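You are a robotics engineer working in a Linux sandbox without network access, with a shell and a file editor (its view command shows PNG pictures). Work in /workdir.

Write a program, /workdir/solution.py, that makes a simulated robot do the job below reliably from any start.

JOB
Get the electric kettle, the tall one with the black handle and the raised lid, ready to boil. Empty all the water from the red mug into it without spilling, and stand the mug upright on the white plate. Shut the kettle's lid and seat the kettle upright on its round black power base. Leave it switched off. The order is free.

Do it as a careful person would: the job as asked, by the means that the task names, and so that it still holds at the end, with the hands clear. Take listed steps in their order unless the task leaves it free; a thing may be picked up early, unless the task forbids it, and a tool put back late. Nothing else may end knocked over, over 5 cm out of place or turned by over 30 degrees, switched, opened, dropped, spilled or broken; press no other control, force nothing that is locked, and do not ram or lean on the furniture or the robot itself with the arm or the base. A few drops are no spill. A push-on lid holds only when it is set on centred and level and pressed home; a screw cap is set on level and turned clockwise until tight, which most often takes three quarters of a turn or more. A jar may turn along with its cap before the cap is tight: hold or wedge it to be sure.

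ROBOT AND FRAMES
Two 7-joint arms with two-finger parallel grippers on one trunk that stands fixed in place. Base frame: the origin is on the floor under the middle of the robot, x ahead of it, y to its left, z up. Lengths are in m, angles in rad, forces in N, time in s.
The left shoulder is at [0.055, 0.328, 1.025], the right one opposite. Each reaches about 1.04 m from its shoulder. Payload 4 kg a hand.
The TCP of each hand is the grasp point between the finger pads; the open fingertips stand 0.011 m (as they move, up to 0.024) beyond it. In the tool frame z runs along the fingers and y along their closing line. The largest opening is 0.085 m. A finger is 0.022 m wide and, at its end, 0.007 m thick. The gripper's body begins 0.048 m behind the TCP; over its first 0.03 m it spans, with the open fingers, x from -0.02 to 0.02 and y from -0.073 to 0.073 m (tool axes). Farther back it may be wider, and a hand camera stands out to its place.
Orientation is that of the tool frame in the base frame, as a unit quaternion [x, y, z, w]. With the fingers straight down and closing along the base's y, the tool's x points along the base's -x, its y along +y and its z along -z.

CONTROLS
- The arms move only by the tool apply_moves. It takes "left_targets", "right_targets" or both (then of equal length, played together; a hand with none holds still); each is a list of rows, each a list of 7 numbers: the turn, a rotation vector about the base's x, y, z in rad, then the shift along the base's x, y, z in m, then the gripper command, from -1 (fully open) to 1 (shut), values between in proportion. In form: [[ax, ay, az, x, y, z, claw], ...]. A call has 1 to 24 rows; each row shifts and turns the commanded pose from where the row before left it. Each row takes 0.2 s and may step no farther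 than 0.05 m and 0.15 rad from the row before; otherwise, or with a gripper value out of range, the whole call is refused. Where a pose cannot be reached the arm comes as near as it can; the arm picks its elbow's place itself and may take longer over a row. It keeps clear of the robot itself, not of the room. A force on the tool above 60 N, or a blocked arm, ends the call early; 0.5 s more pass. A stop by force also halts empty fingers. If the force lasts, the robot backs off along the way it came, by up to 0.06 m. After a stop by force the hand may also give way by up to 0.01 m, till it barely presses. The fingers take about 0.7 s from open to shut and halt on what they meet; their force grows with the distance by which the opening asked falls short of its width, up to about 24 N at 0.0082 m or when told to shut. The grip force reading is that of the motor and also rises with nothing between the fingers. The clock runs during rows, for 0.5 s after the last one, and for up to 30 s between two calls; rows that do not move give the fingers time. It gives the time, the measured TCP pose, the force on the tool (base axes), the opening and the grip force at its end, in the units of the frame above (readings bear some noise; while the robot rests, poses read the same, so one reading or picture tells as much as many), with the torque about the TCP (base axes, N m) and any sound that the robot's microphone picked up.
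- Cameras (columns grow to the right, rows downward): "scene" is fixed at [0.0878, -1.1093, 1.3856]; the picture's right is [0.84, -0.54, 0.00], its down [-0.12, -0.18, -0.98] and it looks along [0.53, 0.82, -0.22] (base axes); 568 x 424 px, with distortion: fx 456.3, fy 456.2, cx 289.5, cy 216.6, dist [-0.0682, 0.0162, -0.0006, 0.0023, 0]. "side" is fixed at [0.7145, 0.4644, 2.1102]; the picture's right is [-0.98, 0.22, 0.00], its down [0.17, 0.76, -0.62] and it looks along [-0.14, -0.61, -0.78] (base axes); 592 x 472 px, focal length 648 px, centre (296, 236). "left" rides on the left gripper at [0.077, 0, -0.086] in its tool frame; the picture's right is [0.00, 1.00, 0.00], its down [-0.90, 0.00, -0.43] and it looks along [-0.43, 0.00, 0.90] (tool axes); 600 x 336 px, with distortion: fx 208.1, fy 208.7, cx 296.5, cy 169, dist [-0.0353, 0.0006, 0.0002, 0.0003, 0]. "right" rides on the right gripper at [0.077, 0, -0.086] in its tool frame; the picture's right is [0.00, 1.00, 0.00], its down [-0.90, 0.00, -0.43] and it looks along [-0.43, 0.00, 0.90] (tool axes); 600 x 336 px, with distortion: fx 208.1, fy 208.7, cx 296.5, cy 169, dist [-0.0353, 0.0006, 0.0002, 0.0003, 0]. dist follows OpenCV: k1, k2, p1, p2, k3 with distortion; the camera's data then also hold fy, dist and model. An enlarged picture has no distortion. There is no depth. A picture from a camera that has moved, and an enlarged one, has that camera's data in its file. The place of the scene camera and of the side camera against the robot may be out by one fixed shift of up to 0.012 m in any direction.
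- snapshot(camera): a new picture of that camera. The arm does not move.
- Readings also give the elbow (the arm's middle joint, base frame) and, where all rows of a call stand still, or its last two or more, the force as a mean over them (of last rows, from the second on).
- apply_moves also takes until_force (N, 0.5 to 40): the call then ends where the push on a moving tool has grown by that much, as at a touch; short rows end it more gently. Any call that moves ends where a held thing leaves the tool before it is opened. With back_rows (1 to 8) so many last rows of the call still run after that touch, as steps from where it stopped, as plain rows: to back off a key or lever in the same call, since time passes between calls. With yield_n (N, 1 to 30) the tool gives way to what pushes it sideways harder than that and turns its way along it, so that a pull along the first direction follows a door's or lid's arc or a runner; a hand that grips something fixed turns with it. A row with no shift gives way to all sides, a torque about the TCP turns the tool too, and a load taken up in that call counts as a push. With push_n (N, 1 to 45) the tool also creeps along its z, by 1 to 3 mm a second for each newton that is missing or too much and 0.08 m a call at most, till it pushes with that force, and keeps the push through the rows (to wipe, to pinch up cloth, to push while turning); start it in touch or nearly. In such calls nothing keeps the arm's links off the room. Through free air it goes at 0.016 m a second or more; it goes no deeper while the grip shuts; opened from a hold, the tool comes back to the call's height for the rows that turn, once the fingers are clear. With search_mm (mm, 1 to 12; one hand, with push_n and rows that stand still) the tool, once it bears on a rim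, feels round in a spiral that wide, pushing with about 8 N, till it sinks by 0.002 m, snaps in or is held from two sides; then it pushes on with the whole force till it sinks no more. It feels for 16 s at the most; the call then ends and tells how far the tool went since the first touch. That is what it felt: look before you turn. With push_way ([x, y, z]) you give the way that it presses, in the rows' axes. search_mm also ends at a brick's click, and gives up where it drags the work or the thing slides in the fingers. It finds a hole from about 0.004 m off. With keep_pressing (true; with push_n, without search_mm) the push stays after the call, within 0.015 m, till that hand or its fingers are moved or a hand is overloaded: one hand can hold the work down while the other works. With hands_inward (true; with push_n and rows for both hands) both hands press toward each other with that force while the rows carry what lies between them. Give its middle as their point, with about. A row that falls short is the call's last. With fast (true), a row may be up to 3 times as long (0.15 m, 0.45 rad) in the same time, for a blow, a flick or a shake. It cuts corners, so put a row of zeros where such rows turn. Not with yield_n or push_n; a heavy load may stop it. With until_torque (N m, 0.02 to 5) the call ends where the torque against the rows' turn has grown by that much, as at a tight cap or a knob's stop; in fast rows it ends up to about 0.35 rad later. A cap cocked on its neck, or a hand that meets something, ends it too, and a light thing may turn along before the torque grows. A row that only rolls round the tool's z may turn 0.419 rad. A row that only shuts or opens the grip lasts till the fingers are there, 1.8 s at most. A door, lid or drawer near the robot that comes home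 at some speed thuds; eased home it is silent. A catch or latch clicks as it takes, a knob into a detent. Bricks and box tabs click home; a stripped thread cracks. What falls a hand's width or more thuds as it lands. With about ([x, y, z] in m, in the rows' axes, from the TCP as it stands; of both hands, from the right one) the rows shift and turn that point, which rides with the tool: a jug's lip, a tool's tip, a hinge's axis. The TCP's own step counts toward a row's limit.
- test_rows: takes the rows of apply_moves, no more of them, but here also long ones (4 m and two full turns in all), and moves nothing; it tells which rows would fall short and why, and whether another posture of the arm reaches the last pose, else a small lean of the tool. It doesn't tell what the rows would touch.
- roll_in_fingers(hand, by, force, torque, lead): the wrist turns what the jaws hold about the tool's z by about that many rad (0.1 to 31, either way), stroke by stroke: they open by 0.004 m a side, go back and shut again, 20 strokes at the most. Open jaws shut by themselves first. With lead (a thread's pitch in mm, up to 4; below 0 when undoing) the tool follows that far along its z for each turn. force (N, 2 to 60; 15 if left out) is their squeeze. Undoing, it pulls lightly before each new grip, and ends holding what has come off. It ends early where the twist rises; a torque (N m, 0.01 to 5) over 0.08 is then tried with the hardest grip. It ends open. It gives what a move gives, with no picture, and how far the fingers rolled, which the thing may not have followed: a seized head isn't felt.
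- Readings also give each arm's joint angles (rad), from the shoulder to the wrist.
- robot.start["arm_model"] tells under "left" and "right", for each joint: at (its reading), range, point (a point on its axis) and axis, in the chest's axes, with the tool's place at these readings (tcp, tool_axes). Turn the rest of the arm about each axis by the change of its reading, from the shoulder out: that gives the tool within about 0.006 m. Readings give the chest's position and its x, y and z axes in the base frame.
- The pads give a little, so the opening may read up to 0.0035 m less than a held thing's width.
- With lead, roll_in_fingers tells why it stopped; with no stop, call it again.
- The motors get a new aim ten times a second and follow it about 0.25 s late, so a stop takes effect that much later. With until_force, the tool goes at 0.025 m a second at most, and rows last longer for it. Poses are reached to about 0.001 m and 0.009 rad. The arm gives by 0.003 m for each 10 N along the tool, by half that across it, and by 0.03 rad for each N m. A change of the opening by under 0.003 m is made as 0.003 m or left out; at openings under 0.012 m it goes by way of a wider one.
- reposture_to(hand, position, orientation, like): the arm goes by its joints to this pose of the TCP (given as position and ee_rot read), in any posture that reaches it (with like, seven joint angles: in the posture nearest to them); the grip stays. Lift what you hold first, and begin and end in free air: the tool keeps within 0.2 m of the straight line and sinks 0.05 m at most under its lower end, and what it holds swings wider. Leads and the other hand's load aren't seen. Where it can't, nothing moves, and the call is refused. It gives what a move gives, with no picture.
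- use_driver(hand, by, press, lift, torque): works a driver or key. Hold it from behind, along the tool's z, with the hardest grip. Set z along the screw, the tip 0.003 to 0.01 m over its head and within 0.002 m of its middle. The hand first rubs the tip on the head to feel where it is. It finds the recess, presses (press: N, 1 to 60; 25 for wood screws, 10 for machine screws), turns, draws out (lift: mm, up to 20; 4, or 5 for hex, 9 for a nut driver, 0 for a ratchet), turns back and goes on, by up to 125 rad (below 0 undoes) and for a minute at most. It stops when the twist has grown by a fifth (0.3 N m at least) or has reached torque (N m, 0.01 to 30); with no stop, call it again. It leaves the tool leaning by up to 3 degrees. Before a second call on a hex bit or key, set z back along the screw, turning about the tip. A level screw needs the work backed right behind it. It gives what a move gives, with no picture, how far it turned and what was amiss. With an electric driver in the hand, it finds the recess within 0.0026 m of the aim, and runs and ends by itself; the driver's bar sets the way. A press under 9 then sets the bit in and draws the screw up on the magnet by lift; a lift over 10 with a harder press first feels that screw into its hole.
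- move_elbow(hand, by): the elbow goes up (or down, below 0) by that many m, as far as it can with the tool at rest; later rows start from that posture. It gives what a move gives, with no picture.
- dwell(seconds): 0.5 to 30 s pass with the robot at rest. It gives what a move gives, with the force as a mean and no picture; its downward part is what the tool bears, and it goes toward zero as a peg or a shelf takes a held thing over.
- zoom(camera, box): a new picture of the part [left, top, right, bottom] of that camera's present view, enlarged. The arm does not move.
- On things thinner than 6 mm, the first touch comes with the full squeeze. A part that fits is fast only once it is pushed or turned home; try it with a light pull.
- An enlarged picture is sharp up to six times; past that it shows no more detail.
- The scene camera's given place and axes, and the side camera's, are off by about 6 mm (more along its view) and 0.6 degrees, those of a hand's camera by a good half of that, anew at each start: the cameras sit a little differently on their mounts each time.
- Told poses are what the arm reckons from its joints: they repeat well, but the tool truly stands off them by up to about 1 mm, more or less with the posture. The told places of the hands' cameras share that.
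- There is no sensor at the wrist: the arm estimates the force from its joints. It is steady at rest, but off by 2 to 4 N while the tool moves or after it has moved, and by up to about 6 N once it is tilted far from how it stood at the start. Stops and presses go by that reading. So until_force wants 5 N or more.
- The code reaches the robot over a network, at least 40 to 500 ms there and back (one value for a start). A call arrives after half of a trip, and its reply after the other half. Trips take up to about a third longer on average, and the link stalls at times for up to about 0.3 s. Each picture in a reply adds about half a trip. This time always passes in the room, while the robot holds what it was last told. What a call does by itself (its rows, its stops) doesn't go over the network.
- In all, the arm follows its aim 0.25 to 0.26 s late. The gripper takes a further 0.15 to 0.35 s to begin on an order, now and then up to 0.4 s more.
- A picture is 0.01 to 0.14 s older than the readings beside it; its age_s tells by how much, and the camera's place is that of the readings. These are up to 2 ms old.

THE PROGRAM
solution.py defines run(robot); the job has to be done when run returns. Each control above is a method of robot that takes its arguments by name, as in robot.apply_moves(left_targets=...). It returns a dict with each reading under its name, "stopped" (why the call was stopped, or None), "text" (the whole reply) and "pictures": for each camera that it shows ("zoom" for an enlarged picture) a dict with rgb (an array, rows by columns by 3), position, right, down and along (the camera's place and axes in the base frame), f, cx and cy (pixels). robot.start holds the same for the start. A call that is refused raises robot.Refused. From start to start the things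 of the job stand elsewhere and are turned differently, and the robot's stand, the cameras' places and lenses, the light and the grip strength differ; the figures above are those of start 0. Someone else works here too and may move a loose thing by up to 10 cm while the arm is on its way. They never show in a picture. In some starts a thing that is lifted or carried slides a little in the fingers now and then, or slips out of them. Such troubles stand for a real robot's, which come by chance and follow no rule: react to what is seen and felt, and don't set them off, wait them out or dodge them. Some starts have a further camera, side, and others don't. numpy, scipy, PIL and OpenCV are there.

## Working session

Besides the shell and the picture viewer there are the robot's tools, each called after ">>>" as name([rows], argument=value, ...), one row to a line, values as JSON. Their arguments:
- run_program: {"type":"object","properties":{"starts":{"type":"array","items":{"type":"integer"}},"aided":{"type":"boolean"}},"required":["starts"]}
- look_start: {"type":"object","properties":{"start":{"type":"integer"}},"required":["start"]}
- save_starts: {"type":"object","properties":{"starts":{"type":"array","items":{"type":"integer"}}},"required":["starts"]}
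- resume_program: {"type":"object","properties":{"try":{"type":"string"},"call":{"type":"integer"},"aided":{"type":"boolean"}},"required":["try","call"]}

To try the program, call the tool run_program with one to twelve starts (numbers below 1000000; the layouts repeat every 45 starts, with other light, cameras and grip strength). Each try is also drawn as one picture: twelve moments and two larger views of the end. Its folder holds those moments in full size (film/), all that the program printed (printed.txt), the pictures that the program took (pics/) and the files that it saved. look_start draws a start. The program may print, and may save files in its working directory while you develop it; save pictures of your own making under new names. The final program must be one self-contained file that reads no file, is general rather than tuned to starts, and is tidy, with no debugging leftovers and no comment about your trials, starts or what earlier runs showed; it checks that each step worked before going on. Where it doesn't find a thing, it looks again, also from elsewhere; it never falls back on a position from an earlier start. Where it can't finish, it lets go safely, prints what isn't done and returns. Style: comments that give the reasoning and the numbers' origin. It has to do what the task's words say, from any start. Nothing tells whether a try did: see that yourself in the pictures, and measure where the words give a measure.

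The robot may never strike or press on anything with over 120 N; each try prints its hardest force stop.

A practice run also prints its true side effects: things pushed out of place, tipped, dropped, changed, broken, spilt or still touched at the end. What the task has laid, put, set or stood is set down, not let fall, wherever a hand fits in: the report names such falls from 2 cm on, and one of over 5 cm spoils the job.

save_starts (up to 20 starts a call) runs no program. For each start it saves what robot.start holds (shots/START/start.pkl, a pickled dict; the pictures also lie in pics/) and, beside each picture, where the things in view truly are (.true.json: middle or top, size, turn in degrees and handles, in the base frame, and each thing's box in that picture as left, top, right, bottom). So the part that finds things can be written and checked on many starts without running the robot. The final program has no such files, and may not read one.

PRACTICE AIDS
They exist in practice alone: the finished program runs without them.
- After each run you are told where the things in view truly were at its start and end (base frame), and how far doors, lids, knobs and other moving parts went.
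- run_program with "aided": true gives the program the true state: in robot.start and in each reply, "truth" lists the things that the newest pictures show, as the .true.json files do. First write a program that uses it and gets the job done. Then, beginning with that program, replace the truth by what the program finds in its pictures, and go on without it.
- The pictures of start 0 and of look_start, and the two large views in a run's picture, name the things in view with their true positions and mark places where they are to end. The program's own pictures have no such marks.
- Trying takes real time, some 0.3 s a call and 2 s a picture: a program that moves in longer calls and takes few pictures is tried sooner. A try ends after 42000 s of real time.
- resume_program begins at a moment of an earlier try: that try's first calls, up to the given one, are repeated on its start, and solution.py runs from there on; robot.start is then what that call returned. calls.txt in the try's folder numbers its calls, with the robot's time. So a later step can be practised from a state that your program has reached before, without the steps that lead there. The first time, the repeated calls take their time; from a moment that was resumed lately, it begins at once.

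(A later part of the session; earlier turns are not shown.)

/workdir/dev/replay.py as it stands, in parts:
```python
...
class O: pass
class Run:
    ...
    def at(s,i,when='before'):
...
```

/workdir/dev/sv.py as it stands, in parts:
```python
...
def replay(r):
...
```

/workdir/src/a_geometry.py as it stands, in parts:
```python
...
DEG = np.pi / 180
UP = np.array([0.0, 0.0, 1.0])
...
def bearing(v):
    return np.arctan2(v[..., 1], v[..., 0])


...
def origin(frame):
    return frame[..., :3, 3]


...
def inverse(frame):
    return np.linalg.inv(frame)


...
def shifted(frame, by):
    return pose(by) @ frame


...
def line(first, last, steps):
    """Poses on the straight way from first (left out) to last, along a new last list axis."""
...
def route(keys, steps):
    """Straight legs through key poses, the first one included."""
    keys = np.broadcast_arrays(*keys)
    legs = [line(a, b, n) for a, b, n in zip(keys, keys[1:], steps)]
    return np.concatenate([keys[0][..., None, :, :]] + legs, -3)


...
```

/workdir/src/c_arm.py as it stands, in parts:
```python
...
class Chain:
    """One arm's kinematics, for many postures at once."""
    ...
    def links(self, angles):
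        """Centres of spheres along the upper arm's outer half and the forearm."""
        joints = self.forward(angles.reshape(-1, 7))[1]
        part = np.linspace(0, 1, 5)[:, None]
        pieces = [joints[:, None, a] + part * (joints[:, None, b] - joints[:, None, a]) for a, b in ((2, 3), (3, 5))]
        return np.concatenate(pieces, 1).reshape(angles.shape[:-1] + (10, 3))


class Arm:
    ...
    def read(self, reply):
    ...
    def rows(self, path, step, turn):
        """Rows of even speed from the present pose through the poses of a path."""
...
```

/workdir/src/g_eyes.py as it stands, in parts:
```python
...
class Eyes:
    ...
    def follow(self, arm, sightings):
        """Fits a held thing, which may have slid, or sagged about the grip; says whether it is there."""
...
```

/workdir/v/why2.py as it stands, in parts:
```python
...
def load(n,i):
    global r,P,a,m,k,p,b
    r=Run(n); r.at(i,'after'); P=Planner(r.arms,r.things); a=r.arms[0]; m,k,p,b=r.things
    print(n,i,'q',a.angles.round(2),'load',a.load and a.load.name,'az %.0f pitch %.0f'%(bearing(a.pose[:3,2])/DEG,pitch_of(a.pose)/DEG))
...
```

```bash
cd /workdir && cat > v/elb.py <<'E'
exec(open('/workdir/dev/replay.py').read())
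r=Run('035_start136'); a=r.arms[0]
def show(a,path,k=1):
    post,sl=a.chain.follow(a.angles[None],path[None])
    for q,P in list(zip(post[0],path))[k-1::k]: print('   ',origin(P),'az %4.0f'%(bearing(P[:3,2])/DEG),q.round(2),'elbow',a.chain.links(q)[4])
    print('   slack',sl)
P=lambda i:r.LOG[i]['before']['arms']['right'][0]
M=lambda i:r.LOG[i]['before']['things']['mug']
e,V=r.at(35); h=a.hold; hi=inverse(h)
over=shifted(M(43),(origin(M(37))[2]-origin(M(43))[2])*UP)
leg2=line(M(35),M(37),6)@hi; leg3=route([M(37),over,M(43)],[6,3])[1:]@hi
print('coarse'); show(a,np.concatenate([leg2,leg3]))
path=np.concatenate([leg2,leg3]); print('fine'); show(a,route([a.pose,*path],[8]*len(path))[1:],8)
e,V=r.at(37); print('from actual',a.angles); show(a,leg3); print('fine');  show(a,route([a.pose,*leg3],[8]*len(leg3))[1:],8)
E
python3 v/elb.py
```

```text
coarse
    [ 0.664 -0.153  1.24 ] az   68 [-0.34  0.5  -0.24  1.28 -1.19  1.25  1.67] elbow [ 0.246 -0.402  1.395]
    [ 0.656 -0.193  1.24 ] az   55 [-0.4   0.35 -0.22  1.51 -1.28  1.08  1.71] elbow [ 0.189 -0.391  1.421]
    [ 0.645 -0.231  1.24 ] az   43 [-0.43  0.21 -0.2   1.69 -1.38  0.91  1.74] elbow [ 0.137 -0.371  1.436]
    [ 0.633 -0.265  1.24 ] az   30 [-0.43  0.09 -0.19  1.84 -1.47  0.72  1.74] elbow [ 0.089 -0.35   1.444]
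    [ 0.619 -0.296  1.24 ] az   17 [-0.4  -0.02 -0.2   1.95 -1.57  0.48  1.73] elbow [ 0.048 -0.331  1.445]
    [ 0.605 -0.324  1.24 ] az    5 [-0.37 -0.1  -0.26  2.01 -1.73  0.19  1.75] elbow [ 0.018 -0.32   1.443]
    [ 0.573 -0.342  1.241] az   -8 [-0.6  -0.2  -0.57  2.06 -1.72 -0.06  1.58] elbow [-0.017 -0.285  1.436]
    [ 0.541 -0.358  1.241] az  -21 [-0.56 -0.24 -0.7   2.07 -1.83 -0.41  1.52] elbow [-0.032 -0.28   1.432]
    [ 0.512 -0.37   1.241] az  -34 [-0.6  -0.21 -0.9   2.02 -1.88 -0.78  1.43] elbow [-0.022 -0.284  1.435]
    [ 0.485 -0.38   1.241] az  -46 [-0.68 -0.07 -1.21  1.94 -1.87 -1.23  1.3 ] elbow [ 0.026 -0.315  1.444]
    [ 0.461 -0.388  1.241] az  -59 [-0.45  0.23 -1.31  1.84 -1.77 -1.82  1.12] elbow [ 0.137 -0.379  1.436]
    [ 0.44  -0.395  1.241] az  -72 [-0.22  0.33 -1.12  1.73 -1.82 -2.04  1.03] elbow [ 0.184 -0.368  1.425]
    [ 0.44  -0.395  1.166] az  -72 [0. 0. 0. 0. 0. 0. 0.] elbow [ 0.06  -0.335  1.446]
    [ 0.44  -0.395  1.091] az  -72 [0. 0. 0. 0. 0. 0. 0.] elbow [ 0.06  -0.335  1.446]
    [ 0.44  -0.395  1.016] az  -72 [0. 0. 0. 0. 0. 0. 0.] elbow [ 0.06  -0.335  1.446]
   slack [-1.]
fine
    [ 0.664 -0.153  1.24 ] az   68 [-0.33  0.5  -0.23  1.28 -1.19  1.25  1.67] elbow [ 0.246 -0.401  1.395]
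    [ 0.656 -0.193  1.24 ] az   55 [-0.39  0.35 -0.21  1.51 -1.29  1.09  1.71] elbow [ 0.19  -0.389  1.421]
    [ 0.645 -0.231  1.24 ] az   43 [-0.41  0.21 -0.18  1.69 -1.38  0.92  1.74] elbow [ 0.137 -0.37   1.436]
    [ 0.633 -0.265  1.24 ] az   30 [-0.41  0.09 -0.17  1.84 -1.48  0.72  1.74] elbow [ 0.09  -0.349  1.444]
    [ 0.619 -0.296  1.24 ] az   17 [-0.39 -0.02 -0.19  1.95 -1.57  0.48  1.73] elbow [ 0.048 -0.331  1.445]
    [ 0.605 -0.324  1.24 ] az    5 [-0.36 -0.1  -0.26  2.01 -1.73  0.19  1.75] elbow [ 0.018 -0.32   1.443]
    [ 0.573 -0.342  1.241] az   -8 [-0.75 -0.22 -0.68  2.06 -2.08 -0.01  1.91] elbow [-0.016 -0.269  1.434]
    [ 0.541 -0.358  1.241] az  -21 [-0.92 -0.35 -0.89  2.06 -2.14 -0.22  1.79] elbow [-0.035 -0.217  1.419]
    [ 0.512 -0.37   1.241] az  -34 [-1.03 -0.42 -1.05  2.02 -2.22 -0.48  1.71] elbow [-0.039 -0.182  1.406]
    [ 0.485 -0.38   1.241] az  -46 [-1.18 -0.49 -1.22  1.94 -2.32 -0.72  1.66] elbow [-0.026 -0.147  1.394]
    [ 0.461 -0.388  1.241] az  -59 [-1.35 -0.55 -1.36  1.84 -2.42 -0.93  1.65] elbow [-0.    -0.111  1.379]
    [ 0.44  -0.395  1.241] az  -72 [-1.53 -0.63 -1.46  1.73 -2.52 -1.12  1.65] elbow [ 0.038 -0.078  1.361]
    [ 0.44  -0.395  1.166] az  -72 [-1.58 -0.73 -1.54  1.89 -2.56 -0.97  1.51] elbow [ 0.052 -0.045  1.334]
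    [ 0.44  -0.395  1.091] az  -72 [-1.65 -0.85 -1.65  2.02 -2.61 -0.82  1.39] elbow [ 0.075 -0.009  1.297]
    [ 0.44  -0.395  1.016] az  -72 [-1.73 -1.   -1.77  2.1  -2.69 -0.69  1.27] elbow [0.103 0.025 1.247]
   slack [0.368]
from actual [-0.466 -0.105 -0.387  2.053 -2.286  0.169  2.255]
    [ 0.573 -0.342  1.241] az   -8 [-0.77 -0.23 -0.69  2.06 -2.57 -0.01  2.41] elbow [-0.016 -0.267  1.434]
    [ 0.541 -0.358  1.241] az  -21 [-1.07 -0.42 -0.93  2.06 -2.68 -0.14  2.3 ] elbow [-0.031 -0.181  1.408]
    [ 0.512 -0.37   1.241] az  -34 [-1.21 -0.58 -1.03  2.02 -2.75 -0.33  2.2 ] elbow [-0.031 -0.115  1.375]
    [ 0.485 -0.38   1.241] az  -46 [-1.33 -0.7  -1.1   1.94 -2.81 -0.55  2.11] elbow [-0.015 -0.065  1.343]
    [ 0.461 -0.388  1.241] az  -59 [-1.46 -0.8  -1.16  1.84 -2.85 -0.77  2.05] elbow [ 0.016 -0.028  1.315]
    [ 0.44  -0.395  1.241] az  -72 [-1.6  -0.87 -1.22  1.73 -2.89 -0.99  2.  ] elbow [ 0.059 -0.004  1.291]
    [ 0.44  -0.395  1.166] az  -72 [-1.62 -0.97 -1.3   1.89 -2.94 -0.86  1.9 ] elbow [0.066 0.021 1.257]
    [ 0.44  -0.395  1.091] az  -72 [-1.65 -1.08 -1.42  2.01 -3.02 -0.74  1.8 ] elbow [0.08  0.044 1.217]
    [ 0.44  -0.395  1.016] az  -72 [-1.7  -1.18 -1.58  2.1  -3.05 -0.63  1.66] elbow [0.097 0.06  1.179]
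   slack [-1.]
fine
    [ 0.573 -0.342  1.241] az   -8 [-0.76 -0.23 -0.69  2.06 -2.51 -0.01  2.35] elbow [-0.016 -0.267  1.434]
    [ 0.541 -0.358  1.241] az  -21 [-1.05 -0.41 -0.93  2.06 -2.6  -0.15  2.22] elbow [-0.032 -0.185  1.409]
    [ 0.512 -0.37   1.241] az  -34 [-1.19 -0.56 -1.03  2.02 -2.67 -0.34  2.12] elbow [-0.033 -0.122  1.379]
    [ 0.485 -0.38   1.241] az  -46 [-1.31 -0.67 -1.12  1.94 -2.73 -0.56  2.04] elbow [-0.018 -0.075  1.35 ]
    [ 0.461 -0.388  1.241] az  -59 [-1.44 -0.76 -1.19  1.84 -2.78 -0.79  1.98] elbow [ 0.011 -0.039  1.325]
    [ 0.44  -0.395  1.241] az  -72 [-1.58 -0.84 -1.25  1.73 -2.83 -1.    1.94] elbow [ 0.054 -0.014  1.303]
    [ 0.44  -0.395  1.166] az  -72 [-1.61 -0.94 -1.34  1.89 -2.88 -0.87  1.84] elbow [0.062 0.013 1.269]
    [ 0.44  -0.395  1.091] az  -72 [-1.65 -1.05 -1.45  2.01 -2.95 -0.74  1.74] elbow [0.078 0.037 1.229]
    [ 0.44  -0.395  1.016] az  -72 [-1.7  -1.17 -1.59  2.1  -3.05 -0.63  1.64] elbow [0.097 0.059 1.182]
   slack [0.006]
```

```bash
cd /workdir && cat > v/q6.py <<'E'
exec(open('/workdir/dev/replay.py').read())
rb=O(); rb.start=pickle.load(open('/workdir/shots/0/start.pkl','rb')); CH={s:Chain(rb.start,s) for s in('right','left')}
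tot=0
for d in sorted(glob.glob('runs/02[6-9]*')+glob.glob('runs/03*')):
    if not os.path.exists(d+'/log.pkl'): continue
    L=pickle.load(open(d+'/log.pkl','rb'))[0]; tot+=1; out=[]; low=2; prev=None
    for i,e in enumerate(L):
        P,q,g,ld,h=e['before']['arms']['right']; z=CH['right'].links(q)[4,2]; low=min(low,z)
        if prev is not None and np.abs(prev[0]-q).max()>0.01:
            if ld and prev[1] and q[5]*prev[0][5]<0: out.append('#%d %s cross %.1f>%.1f ez%.2f'%(i,ld,prev[0][5],q[5],z))
            elif abs(q[5])<0.3: out.append('#%d %s near %.2f ez%.2f'%(i,ld,q[5],z))
        prev=q,ld
    if out or low<1.15: print(os.path.basename(d),'low %.2f'%low,out[:5])
print(tot)
E
python3 v/q6.py
```

```text
026_start1 low 1.17 ['#41 mug cross 0.6>-0.8 ez1.44', '#42 mug cross -0.8>0.5 ez1.39', '#46 mug near 0.03 ez1.21', '#48 mug cross 0.0>-0.0 ez1.19', '#49 None near -0.04 ez1.17']
026_start15 low 1.18 ['#38 mug near 0.26 ez1.33', '#40 mug cross 0.3>-0.8 ez1.21']
026_start18 low 1.24 ['#28 mug cross 1.6>-0.3 ez1.39']
026_start23 low 1.24 ['#41 mug cross 0.5>-0.7 ez1.43', '#42 mug cross -0.7>0.7 ez1.41', '#99 None near -0.29 ez1.30', '#100 kettle near -0.28 ez1.31', '#101 kettle near -0.28 ez1.31']
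026_start31 low 1.25 ['#75 kettle cross 0.8>-0.2 ez1.34']
026_start37 low 1.22 ['#40 None near 0.08 ez1.38', '#41 None near 0.06 ez1.36', '#42 mug near 0.04 ez1.35', '#43 mug cross 0.0>-0.2 ez1.25', '#44 None near -0.23 ez1.23']
026_start39 low 1.21 ['#36 mug near 0.16 ez1.41', '#42 mug near 0.12 ez1.41', '#44 mug near 0.05 ez1.43', '#46 mug cross 0.0>-0.3 ez1.28', '#50 None near 0.29 ez1.30']
026_start42 low 1.23 ['#67 kettle cross 0.7>-0.4 ez1.31']
026_start44 low 1.24 ['#31 mug cross 0.3>-0.2 ez1.42', '#35 mug near -0.03 ez1.38', '#70 None near -0.28 ez1.40', '#72 kettle near -0.27 ez1.41', '#73 kettle near -0.21 ez1.41']
027_start453 low 1.29 ['#27 mug cross 0.4>-0.7 ez1.39', '#28 mug cross -0.7>0.7 ez1.37']
027_start501 low 1.27 ['#29 mug cross 0.9>-0.4 ez1.42', '#75 kettle near 0.21 ez1.35', '#77 kettle cross 0.2>-0.4 ez1.34', '#80 None near -0.15 ez1.28', '#81 None near -0.26 ez1.34']
027_start551 low 1.29 ['#70 kettle cross 0.4>-0.3 ez1.33', '#72 kettle near -0.27 ez1.32', '#73 None near -0.17 ez1.29', '#74 None near -0.19 ez1.33']
027_start601 low 1.11 ['#34 mug cross 0.5>-0.9 ez1.44', '#35 mug cross -0.9>0.6 ez1.37', '#39 mug near 0.18 ez1.20', '#41 mug near 0.14 ez1.11', '#76 kettle cross 0.5>-0.5 ez1.35']
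027_start647 low 1.23 ['#65 kettle cross 0.3>-0.4 ez1.27', '#68 None near -0.29 ez1.23', '#69 None near -0.27 ez1.27']
027_start697 low 1.27 ['#67 kettle cross -1.1>0.2 ez1.35']
027_start744 low 1.31 ['#69 None near -0.28 ez1.41', '#71 kettle near -0.29 ez1.41', '#72 kettle near -0.25 ez1.41', '#74 kettle near -0.12 ez1.38', '#76 kettle cross -0.1>0.1 ez1.32']
027_start794 low 1.32 ['#27 mug cross 1.1>-0.1 ez1.43', '#28 mug cross -0.1>1.4 ez1.40']
027_start842 low 1.19 ['#39 mug near 0.20 ez1.24', '#41 mug near 0.15 ez1.21', '#42 None near 0.11 ez1.19']
027_start888 low 1.22 ['#75 kettle cross 1.0>-0.1 ez1.38']
027_start935 low 1.31 ['#69 kettle near -0.05 ez1.35', '#71 kettle near -0.09 ez1.35', '#72 None near -0.20 ez1.34', '#73 None near -0.21 ez1.39']
027_start985 low 1.16 ['#29 mug near -0.17 ez1.44', '#85 None near -0.02 ez1.33', '#86 None near -0.02 ez1.32', '#87 kettle near 0.04 ez1.33', '#90 kettle near 0.02 ez1.32']
028_start1080 low 1.24 ['#43 mug near 0.17 ez1.34', '#46 mug cross 0.2>-0.5 ez1.39', '#47 mug cross -0.5>0.4 ez1.31', '#49 mug cross 0.4>-1.2 ez1.42', '#82 kettle near 0.03 ez1.30']
028_start1127 low 1.11 ['#24 mug near 0.26 ez1.43', '#27 mug cross 0.3>-0.8 ez1.44', '#28 mug cross -0.8>0.5 ez1.41', '#30 mug near 0.05 ez1.44', '#35 None near 0.30 ez1.11']
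028_start1174 low 1.26 ['#29 mug near 0.20 ez1.44', '#31 mug cross 0.2>-0.4 ez1.43']
028_start1220 low 1.06 ['#31 mug near 0.09 ez1.44', '#68 kettle near 0.09 ez1.26']
028_start1268 low 1.17 ['#88 None near -0.28 ez1.21']
028_start1315 low 1.22 ['#25 mug near 0.22 ez1.31', '#26 mug near 0.13 ez1.22', '#29 mug near 0.07 ez1.42', '#73 kettle near -0.28 ez1.43', '#75 kettle near -0.26 ez1.42']
028_start1371 low 1.11 ['#111 kettle cross 0.7>-0.0 ez1.18', '#113 kettle cross -0.0>0.0 ez1.17', '#114 None near -0.05 ez1.11', '#115 None near -0.17 ez1.15']
028_start1423 low 1.05 ['#31 mug near 0.22 ez1.43', '#73 kettle near -0.28 ez1.38', '#75 kettle cross -0.3>0.0 ez1.34']
028_start1474 low 1.22 ['#34 mug cross 0.5>-0.7 ez1.41', '#35 mug cross -0.7>0.8 ez1.39', '#70 kettle cross 0.3>-0.4 ez1.27']
028_start1528 low 1.26 ['#31 mug near 0.26 ez1.44', '#34 mug cross 0.3>-0.7 ez1.44', '#35 mug cross -0.7>0.2 ez1.41', '#37 mug cross 0.2>-0.4 ez1.45', '#65 kettle near -0.28 ez1.35']
030_start1371 low 1.19 ['#83 kettle near -0.25 ez1.20', '#85 kettle cross -0.2>0.0 ez1.19', '#86 None near -0.13 ez1.21']
030_start14 low 1.14 ['#34 mug cross 0.4>-0.9 ez1.38', '#35 mug cross -0.9>0.7 ez1.41', '#63 None near -0.04 ez1.35', '#64 None near -0.14 ez1.36', '#65 kettle near -0.30 ez1.34']
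030_start15 low 1.11 ['#32 mug near 0.19 ez1.44', '#38 mug near 0.12 ez1.33', '#40 mug cross 0.1>-0.8 ez1.22', '#77 None near -0.09 ez1.45']
030_start24 low 1.32 ['#34 mug near 0.26 ez1.44']
030_start28 low 1.22 ['#31 mug near 0.25 ez1.43', '#34 mug cross 0.3>-0.8 ez1.42', '#35 mug cross -0.8>0.5 ez1.42', '#37 mug cross 0.5>-0.1 ez1.42', '#80 kettle near -0.24 ez1.25']
030_start34 low 1.10 ['#31 mug near 0.29 ez1.42', '#34 mug cross 0.3>-0.9 ez1.41', '#35 mug cross -0.9>0.6 ez1.40']
030_start36 low 1.17 ['#29 None near -0.17 ez1.42', '#30 None near -0.21 ez1.41', '#31 mug near -0.21 ez1.40', '#33 mug near -0.03 ez1.43', '#35 mug near -0.07 ez1.43']
030_start37 low 1.22 ['#43 None near 0.09 ez1.38', '#44 None near 0.07 ez1.36', '#45 mug near 0.03 ez1.35', '#46 mug cross 0.0>-0.2 ez1.25', '#49 None near -0.04 ez1.37']
030_start4 low 1.24 ['#31 mug cross -0.3>0.4 ez1.44', '#35 mug cross 1.2>-0.0 ez1.43', '#37 mug cross -0.0>0.1 ez1.39', '#39 mug cross 0.1>-0.6 ez1.35', '#43 None near -0.18 ez1.31']
030_start5 low 1.14 ['#72 kettle near -0.24 ez1.28', '#73 kettle near -0.14 ez1.20', '#74 kettle near -0.08 ez1.14', '#75 kettle near -0.11 ez1.16', '#77 kettle near -0.24 ez1.18']
030_start842 low 1.27 ['#37 mug cross 1.2>-0.5 ez1.36']
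031_start1371 low 1.22 ['#70 kettle near -0.04 ez1.22', '#72 kettle cross -0.0>0.4 ez1.26']
031_start14 low 1.14 ['#34 mug cross 0.4>-0.8 ez1.38', '#35 mug cross -0.8>0.7 ez1.40', '#63 None near -0.29 ez1.30', '#68 kettle near -0.08 ez1.23', '#70 kettle cross -0.1>0.2 ez1.18']
031_start15 low 1.13 []
031_start24 low 1.29 ['#37 mug cross 0.3>-0.2 ez1.44', '#77 kettle near -0.09 ez1.34', '#79 kettle near -0.12 ez1.33', '#80 None near -0.21 ez1.32', '#81 None near -0.25 ez1.39']
031_start30 low 1.25 ['#35 mug near -0.16 ez1.43', '#38 mug near -0.24 ez1.31', '#39 mug near -0.27 ez1.43', '#81 kettle cross -0.3>0.4 ez1.30']
031_start34 low 1.16 ['#31 mug near 0.23 ez1.43', '#68 kettle near -0.21 ez1.33', '#70 kettle cross -0.2>0.2 ez1.29', '#72 kettle near 0.22 ez1.26', '#73 None near 0.14 ez1.24']
031_start36 low 1.22 ['#29 None near -0.16 ez1.42', '#30 None near -0.22 ez1.41', '#31 mug near -0.23 ez1.40', '#33 mug cross -0.7>0.0 ez1.43', '#35 mug cross 0.0>-0.0 ez1.43']
031_start39 low 1.19 ['#37 None near 0.04 ez1.37', '#38 None near -0.13 ez1.39', '#39 mug near -0.21 ez1.39', '#41 mug cross -0.5>0.3 ez1.37', '#43 mug near 0.08 ez1.41']
031_start4 low 1.20 ['#16 None near -0.18 ez1.42', '#17 None near -0.26 ez1.41', '#18 mug near -0.29 ez1.41', '#31 None near -0.17 ez1.42', '#32 None near -0.28 ez1.42']
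031_start8 low 1.15 ['#77 kettle cross -0.7>0.2 ez1.28', '#79 kettle near 0.25 ez1.26', '#80 None near 0.18 ez1.25', '#81 None near 0.13 ez1.31']
031_start842 low 1.27 ['#37 mug cross 1.2>-0.3 ez1.39']
035_start136 low 0.88 ['#37 mug near 0.17 ez1.44']
035_start177346 low 0.91 ['#37 mug near 0.26 ez1.44']
035_start46 low 1.28 ['#41 mug cross 0.3>-1.0 ez1.44', '#42 mug cross -1.0>0.3 ez1.40', '#44 mug near 0.20 ez1.45']
65
```

```bash
cd /workdir && cat > v/q7.py <<'E'
exec(open('/workdir/dev/replay.py').read())
import re
rb=O(); rb.start=pickle.load(open('/workdir/shots/0/start.pkl','rb')); C=Chain(rb.start,'right')
n=0;rows=[]
for d in sorted(glob.glob('runs/02[6-9]*')+glob.glob('runs/03*')):
    if not os.path.exists(d+'/log.pkl'): continue
    L=pickle.load(open(d+'/log.pkl','rb'))[0]; txt=open(d+'/out.txt').read()
    for m in re.finditer(r'convey right  (plate|power base)(.*?)(end pose|RETRY)',txt,re.S):
        ids=[int(x) for x in re.findall(r'HELD.*#(\d+)',m.group(2))]
        if len(ids)<3 and 'blocked' not in m.group(2): continue
        if len(ids)==2 and '035_start136' in d: ids.append(43)
        if len(ids)<3: continue
        name='mug' if m.group(1)=='plate' else 'kettle'
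        A=[L[i]['before']['arms']['right'] for i in ids[-2:]]; h=A[0][4]; mid,hover=A[0][0]@h,A[1][0]@h
        over=shifted(hover,max(origin(mid)[2]-origin(hover)[2],0)*UP)
        path=route([mid,over,hover,shifted(hover,-.03*UP)],[6,3,1])[1:]@inverse(h)
        post,sl=C.follow(A[0][1][None],path[None]); ez=C.links(post[0])[:,4,2]; real=C.links(A[1][1])[4,2]; n+=1
        dev=np.abs(post[0,-2]-A[1][1]).max()
        rows.append((sl[0],ez.min(),real,dev))
        if sl[0]<0.05 or real<1.15 or ez.min()<1.15: print(os.path.basename(d),name,'slack %.2f pred ez %.2f real %.2f dev %.2f q6 %.2f'%(sl[0],ez.min(),real,dev,A[0][1][5]))
print(n)
E
python3 v/q7.py
```

```text
026_start30 mug slack -1.00 pred ez 1.29 real 1.32 dev 0.04 q6 1.48
026_start39 mug slack 0.05 pred ez 1.26 real 1.28 dev 0.01 q6 0.05
027_start601 mug slack 0.63 pred ez 1.11 real 1.13 dev 0.00 q6 0.33
027_start601 kettle slack 0.53 pred ez 1.14 real 1.35 dev 1.45 q6 0.52
028_start1127 mug slack 0.28 pred ez 1.11 real 1.13 dev 0.02 q6 0.05
028_start1220 kettle slack 0.46 pred ez 1.13 real 1.15 dev 0.01 q6 0.09
028_start1371 kettle slack 0.00 pred ez 1.11 real 1.18 dev 0.33 q6 0.68
030_start14 kettle slack 0.68 pred ez 1.12 real 1.15 dev 0.03 q6 -0.26
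030_start34 kettle slack -1.00 pred ez 1.11 real 1.14 dev 0.01 q6 0.77
030_start34 kettle slack 0.80 pred ez 1.09 real 1.11 dev 0.00 q6 -0.96
035_start136 mug slack -1.00 pred ez 1.21 real 0.91 dev 2.05 q6 0.17
035_start136 mug slack 0.29 pred ez 0.88 real 0.91 dev 0.01 q6 1.09
035_start177346 mug slack -1.00 pred ez 1.44 real 0.93 dev 2.26 q6 0.26
154
```

```bash
cd /workdir; ls; ls src dev v old; md5sum solution.py old/solution_run033.py; wc -l src/*; diff -r src old/src_run033
```

```text
__pycache__
dev
old
pics
runs
shots
solution.py
src
start0
v
dev:
acc.py
aid.py
aid_eyes.py
build.sh
data.py
det.py
e1.py
e2.py
e3.py
e4.py
e5.py
e6.py
e7.py
e8.py
fing.py
force.py
g1.py
g2.py
g3.py
g4.py
g5.py
held.py
lay.py
lib0.py
mk.sh
mkall.sh
mkresume.py
mock.py
mont.py
pdbg.py
pm.py
ptest.py
ptest2.py
quick.py
replay.py
resume.py
shape.py
show.py
sub.py
survey_only.py
sv.py
sv2.py
tab.py
util.py
wrap.py
x1.py

old:
solution_run032.py
solution_run033.py
src_1300
src_1830
src_1900
src_run024
src_run025
src_run026
src_run027
src_run028
src_run030
src_run031
src_run033

src:
a_geometry.py
b_things.py
c_arm.py
d_plan.py
e_camera.py
f_fit.py
g_eyes.py
h_handling.py
i_job.py

v:
a.png
all0.txt
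all2.txt
b.png
b23.png
b36.png
b39.png
bm.py
bs.py
bt.py
c.png
cord.py
cover.py
cover0.txt
cover1.txt
dist.py
dl.py
dry.py
e1.py
e2.py
e3.py
e4.py
e5.py
e6.py
e7.py
ed1.py
ed2.py
elb.py
ends.py
ex.py
fin.py
fork.py
kg.py
kh.py
kh2.py
kp.py
l14.py
l2.py
l3.py
l38.py
l38b.py
l39.py
l39b.py
lid2.py
lids.py
lids2.py
log.pkl
m28.py
m30.py
m37.py
m37b.py
m37c.py
m37d.py
m37e.py
m39.py
mast.py
mast2.py
mg.py
mugs.py
o.txt
o1.txt
o2.txt
out.txt
p1.txt
p2.txt
pl.py
pourpics.py
q13.py
q13b.py
q15.py
q15b.py
q6.py
q7.py
q8.py
r37.py
rc.py
rc_026_start15_68.png
rc_026_start15_69.png
rc_028_start1371_68.png
rc_028_start1371_69.png
rc_028_start1371_70.png
red.py
reg.py
rv.py
s8.py
seat.py
seat.txt
shape.pkl
sing.py
t1.py
t2.py
t3.py
t36.py
t37.py
tb.py
tl.py
torque.py
tq.py
tq2.py
tq3.py
why.py
why2.py
why3.py
why4.py
a4f187de6f547ae0fd71252f3f0e22ba  solution.py
56c5f7d589980d39e9653a1bb24007b7  old/solution_run033.py
   167 src/a_geometry.py
   270 src/b_things.py
   229 src/c_arm.py
   357 src/d_plan.py
    84 src/e_camera.py
   133 src/f_fit.py
   247 src/g_eyes.py
   367 src/h_handling.py
   214 src/i_job.py
  2068 total
diff -r src/b_things.py old/src_run033/b_things.py
193d192
<     PLAY = 0.03  # this far from the middle the mug's foot is still on the flat floor
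diff -r src/g_eyes.py old/src_run033/g_eyes.py
114,115c114
<         so it keeps its pose unless another one is clearly better. A kettle that stands clear of the
<         worktop at the base's place is itself proof of the base, however little of that shows.
---
>         so it keeps its pose unless another one is clearly better.
120,122c119
<         propped = self.kettle.place[2] > COUNTER + Base.FLOOR / 2
<         covered = dish is self.base and propped and norm(origin(under_kettle) - dish.place) < 0.018
<         if covered:
---
>         if dish is self.base and norm(origin(under_kettle) - dish.place) < 0.018:
127c124
<         return 1 if covered else max(kept, moved)
---
>         return max(kept, moved)
180c177
<         spots = floor[norm(floor) < Plate.PLAY]
---
>         spots = floor[norm(floor) < 0.03]
diff -r src/i_job.py old/src_run033/i_job.py
16d15
<         self.doubts_left = 4  # how often a slight lean of the mug is refused; each new try at it takes two
114,124c113
<         """A mug that leans has a foot on something, such as the cord; the free side is the one that it leans to."""
<         mug, plate = self.mug, self.plate
<         placed = self.stands_on(mug, plate, 0.03)
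<         offset = (mug.place - plate.place) * [1, 1, 0]
<         if norm(offset) < Plate.PLAY + 0.01 and tilt_of(mug.pose) > 4 * DEG:  # a level one reads 2 degrees at most
<             spot = offset + 0.025 * unit(mug.pose[:3, 2] * [1, 1, 0])
<             plate.spot = unit(spot) * min(norm(spot), Plate.PLAY)
<             if self.doubts_left:
<                 self.doubts_left -= 1
<                 return False
<         return placed
---
>         return self.stands_on(self.mug, self.plate, 0.03)
```

```bash
cd /workdir; cat dev/build.sh dev/force.py dev/mk.sh
```

```text
#!/bin/bash
# usage: build.sh [extra dev files...]   -> solution.py
cd /workdir; cat src/*.py "$@" > solution.py; python3 -m py_compile solution.py

_spot = Eyes.clear_spot
def clear_spot(s, sightings):
    spot = _spot(s, sightings)
    forced = int(SPY.start['pictures']['right']['rgb'].sum()) % 3 == 0
    say('   clear spot', spot, 'FORCED to middle' if forced else '')
    return 0 * spot if forced else spot
Eyes.clear_spot = clear_spot
_mp = Job.mug_placed
def mug_placed(s):
    out = _mp(s); say('   mug_placed', out, 'spot', s.plate.spot, 'doubts', s.doubts_left); return out
Job.mug_placed = mug_placed
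#!/bin/bash
cd /workdir; dev/build.sh
(timeout 560 python3 dev/mock.py "$1[::2]" $2 > v/o1.txt 2>&1 & timeout 560 python3 dev/mock.py "$1[1::2]" $2 > v/o2.txt 2>&1; wait); cat v/o1.txt v/o2.txt | cut -c1-${3:-420}
```

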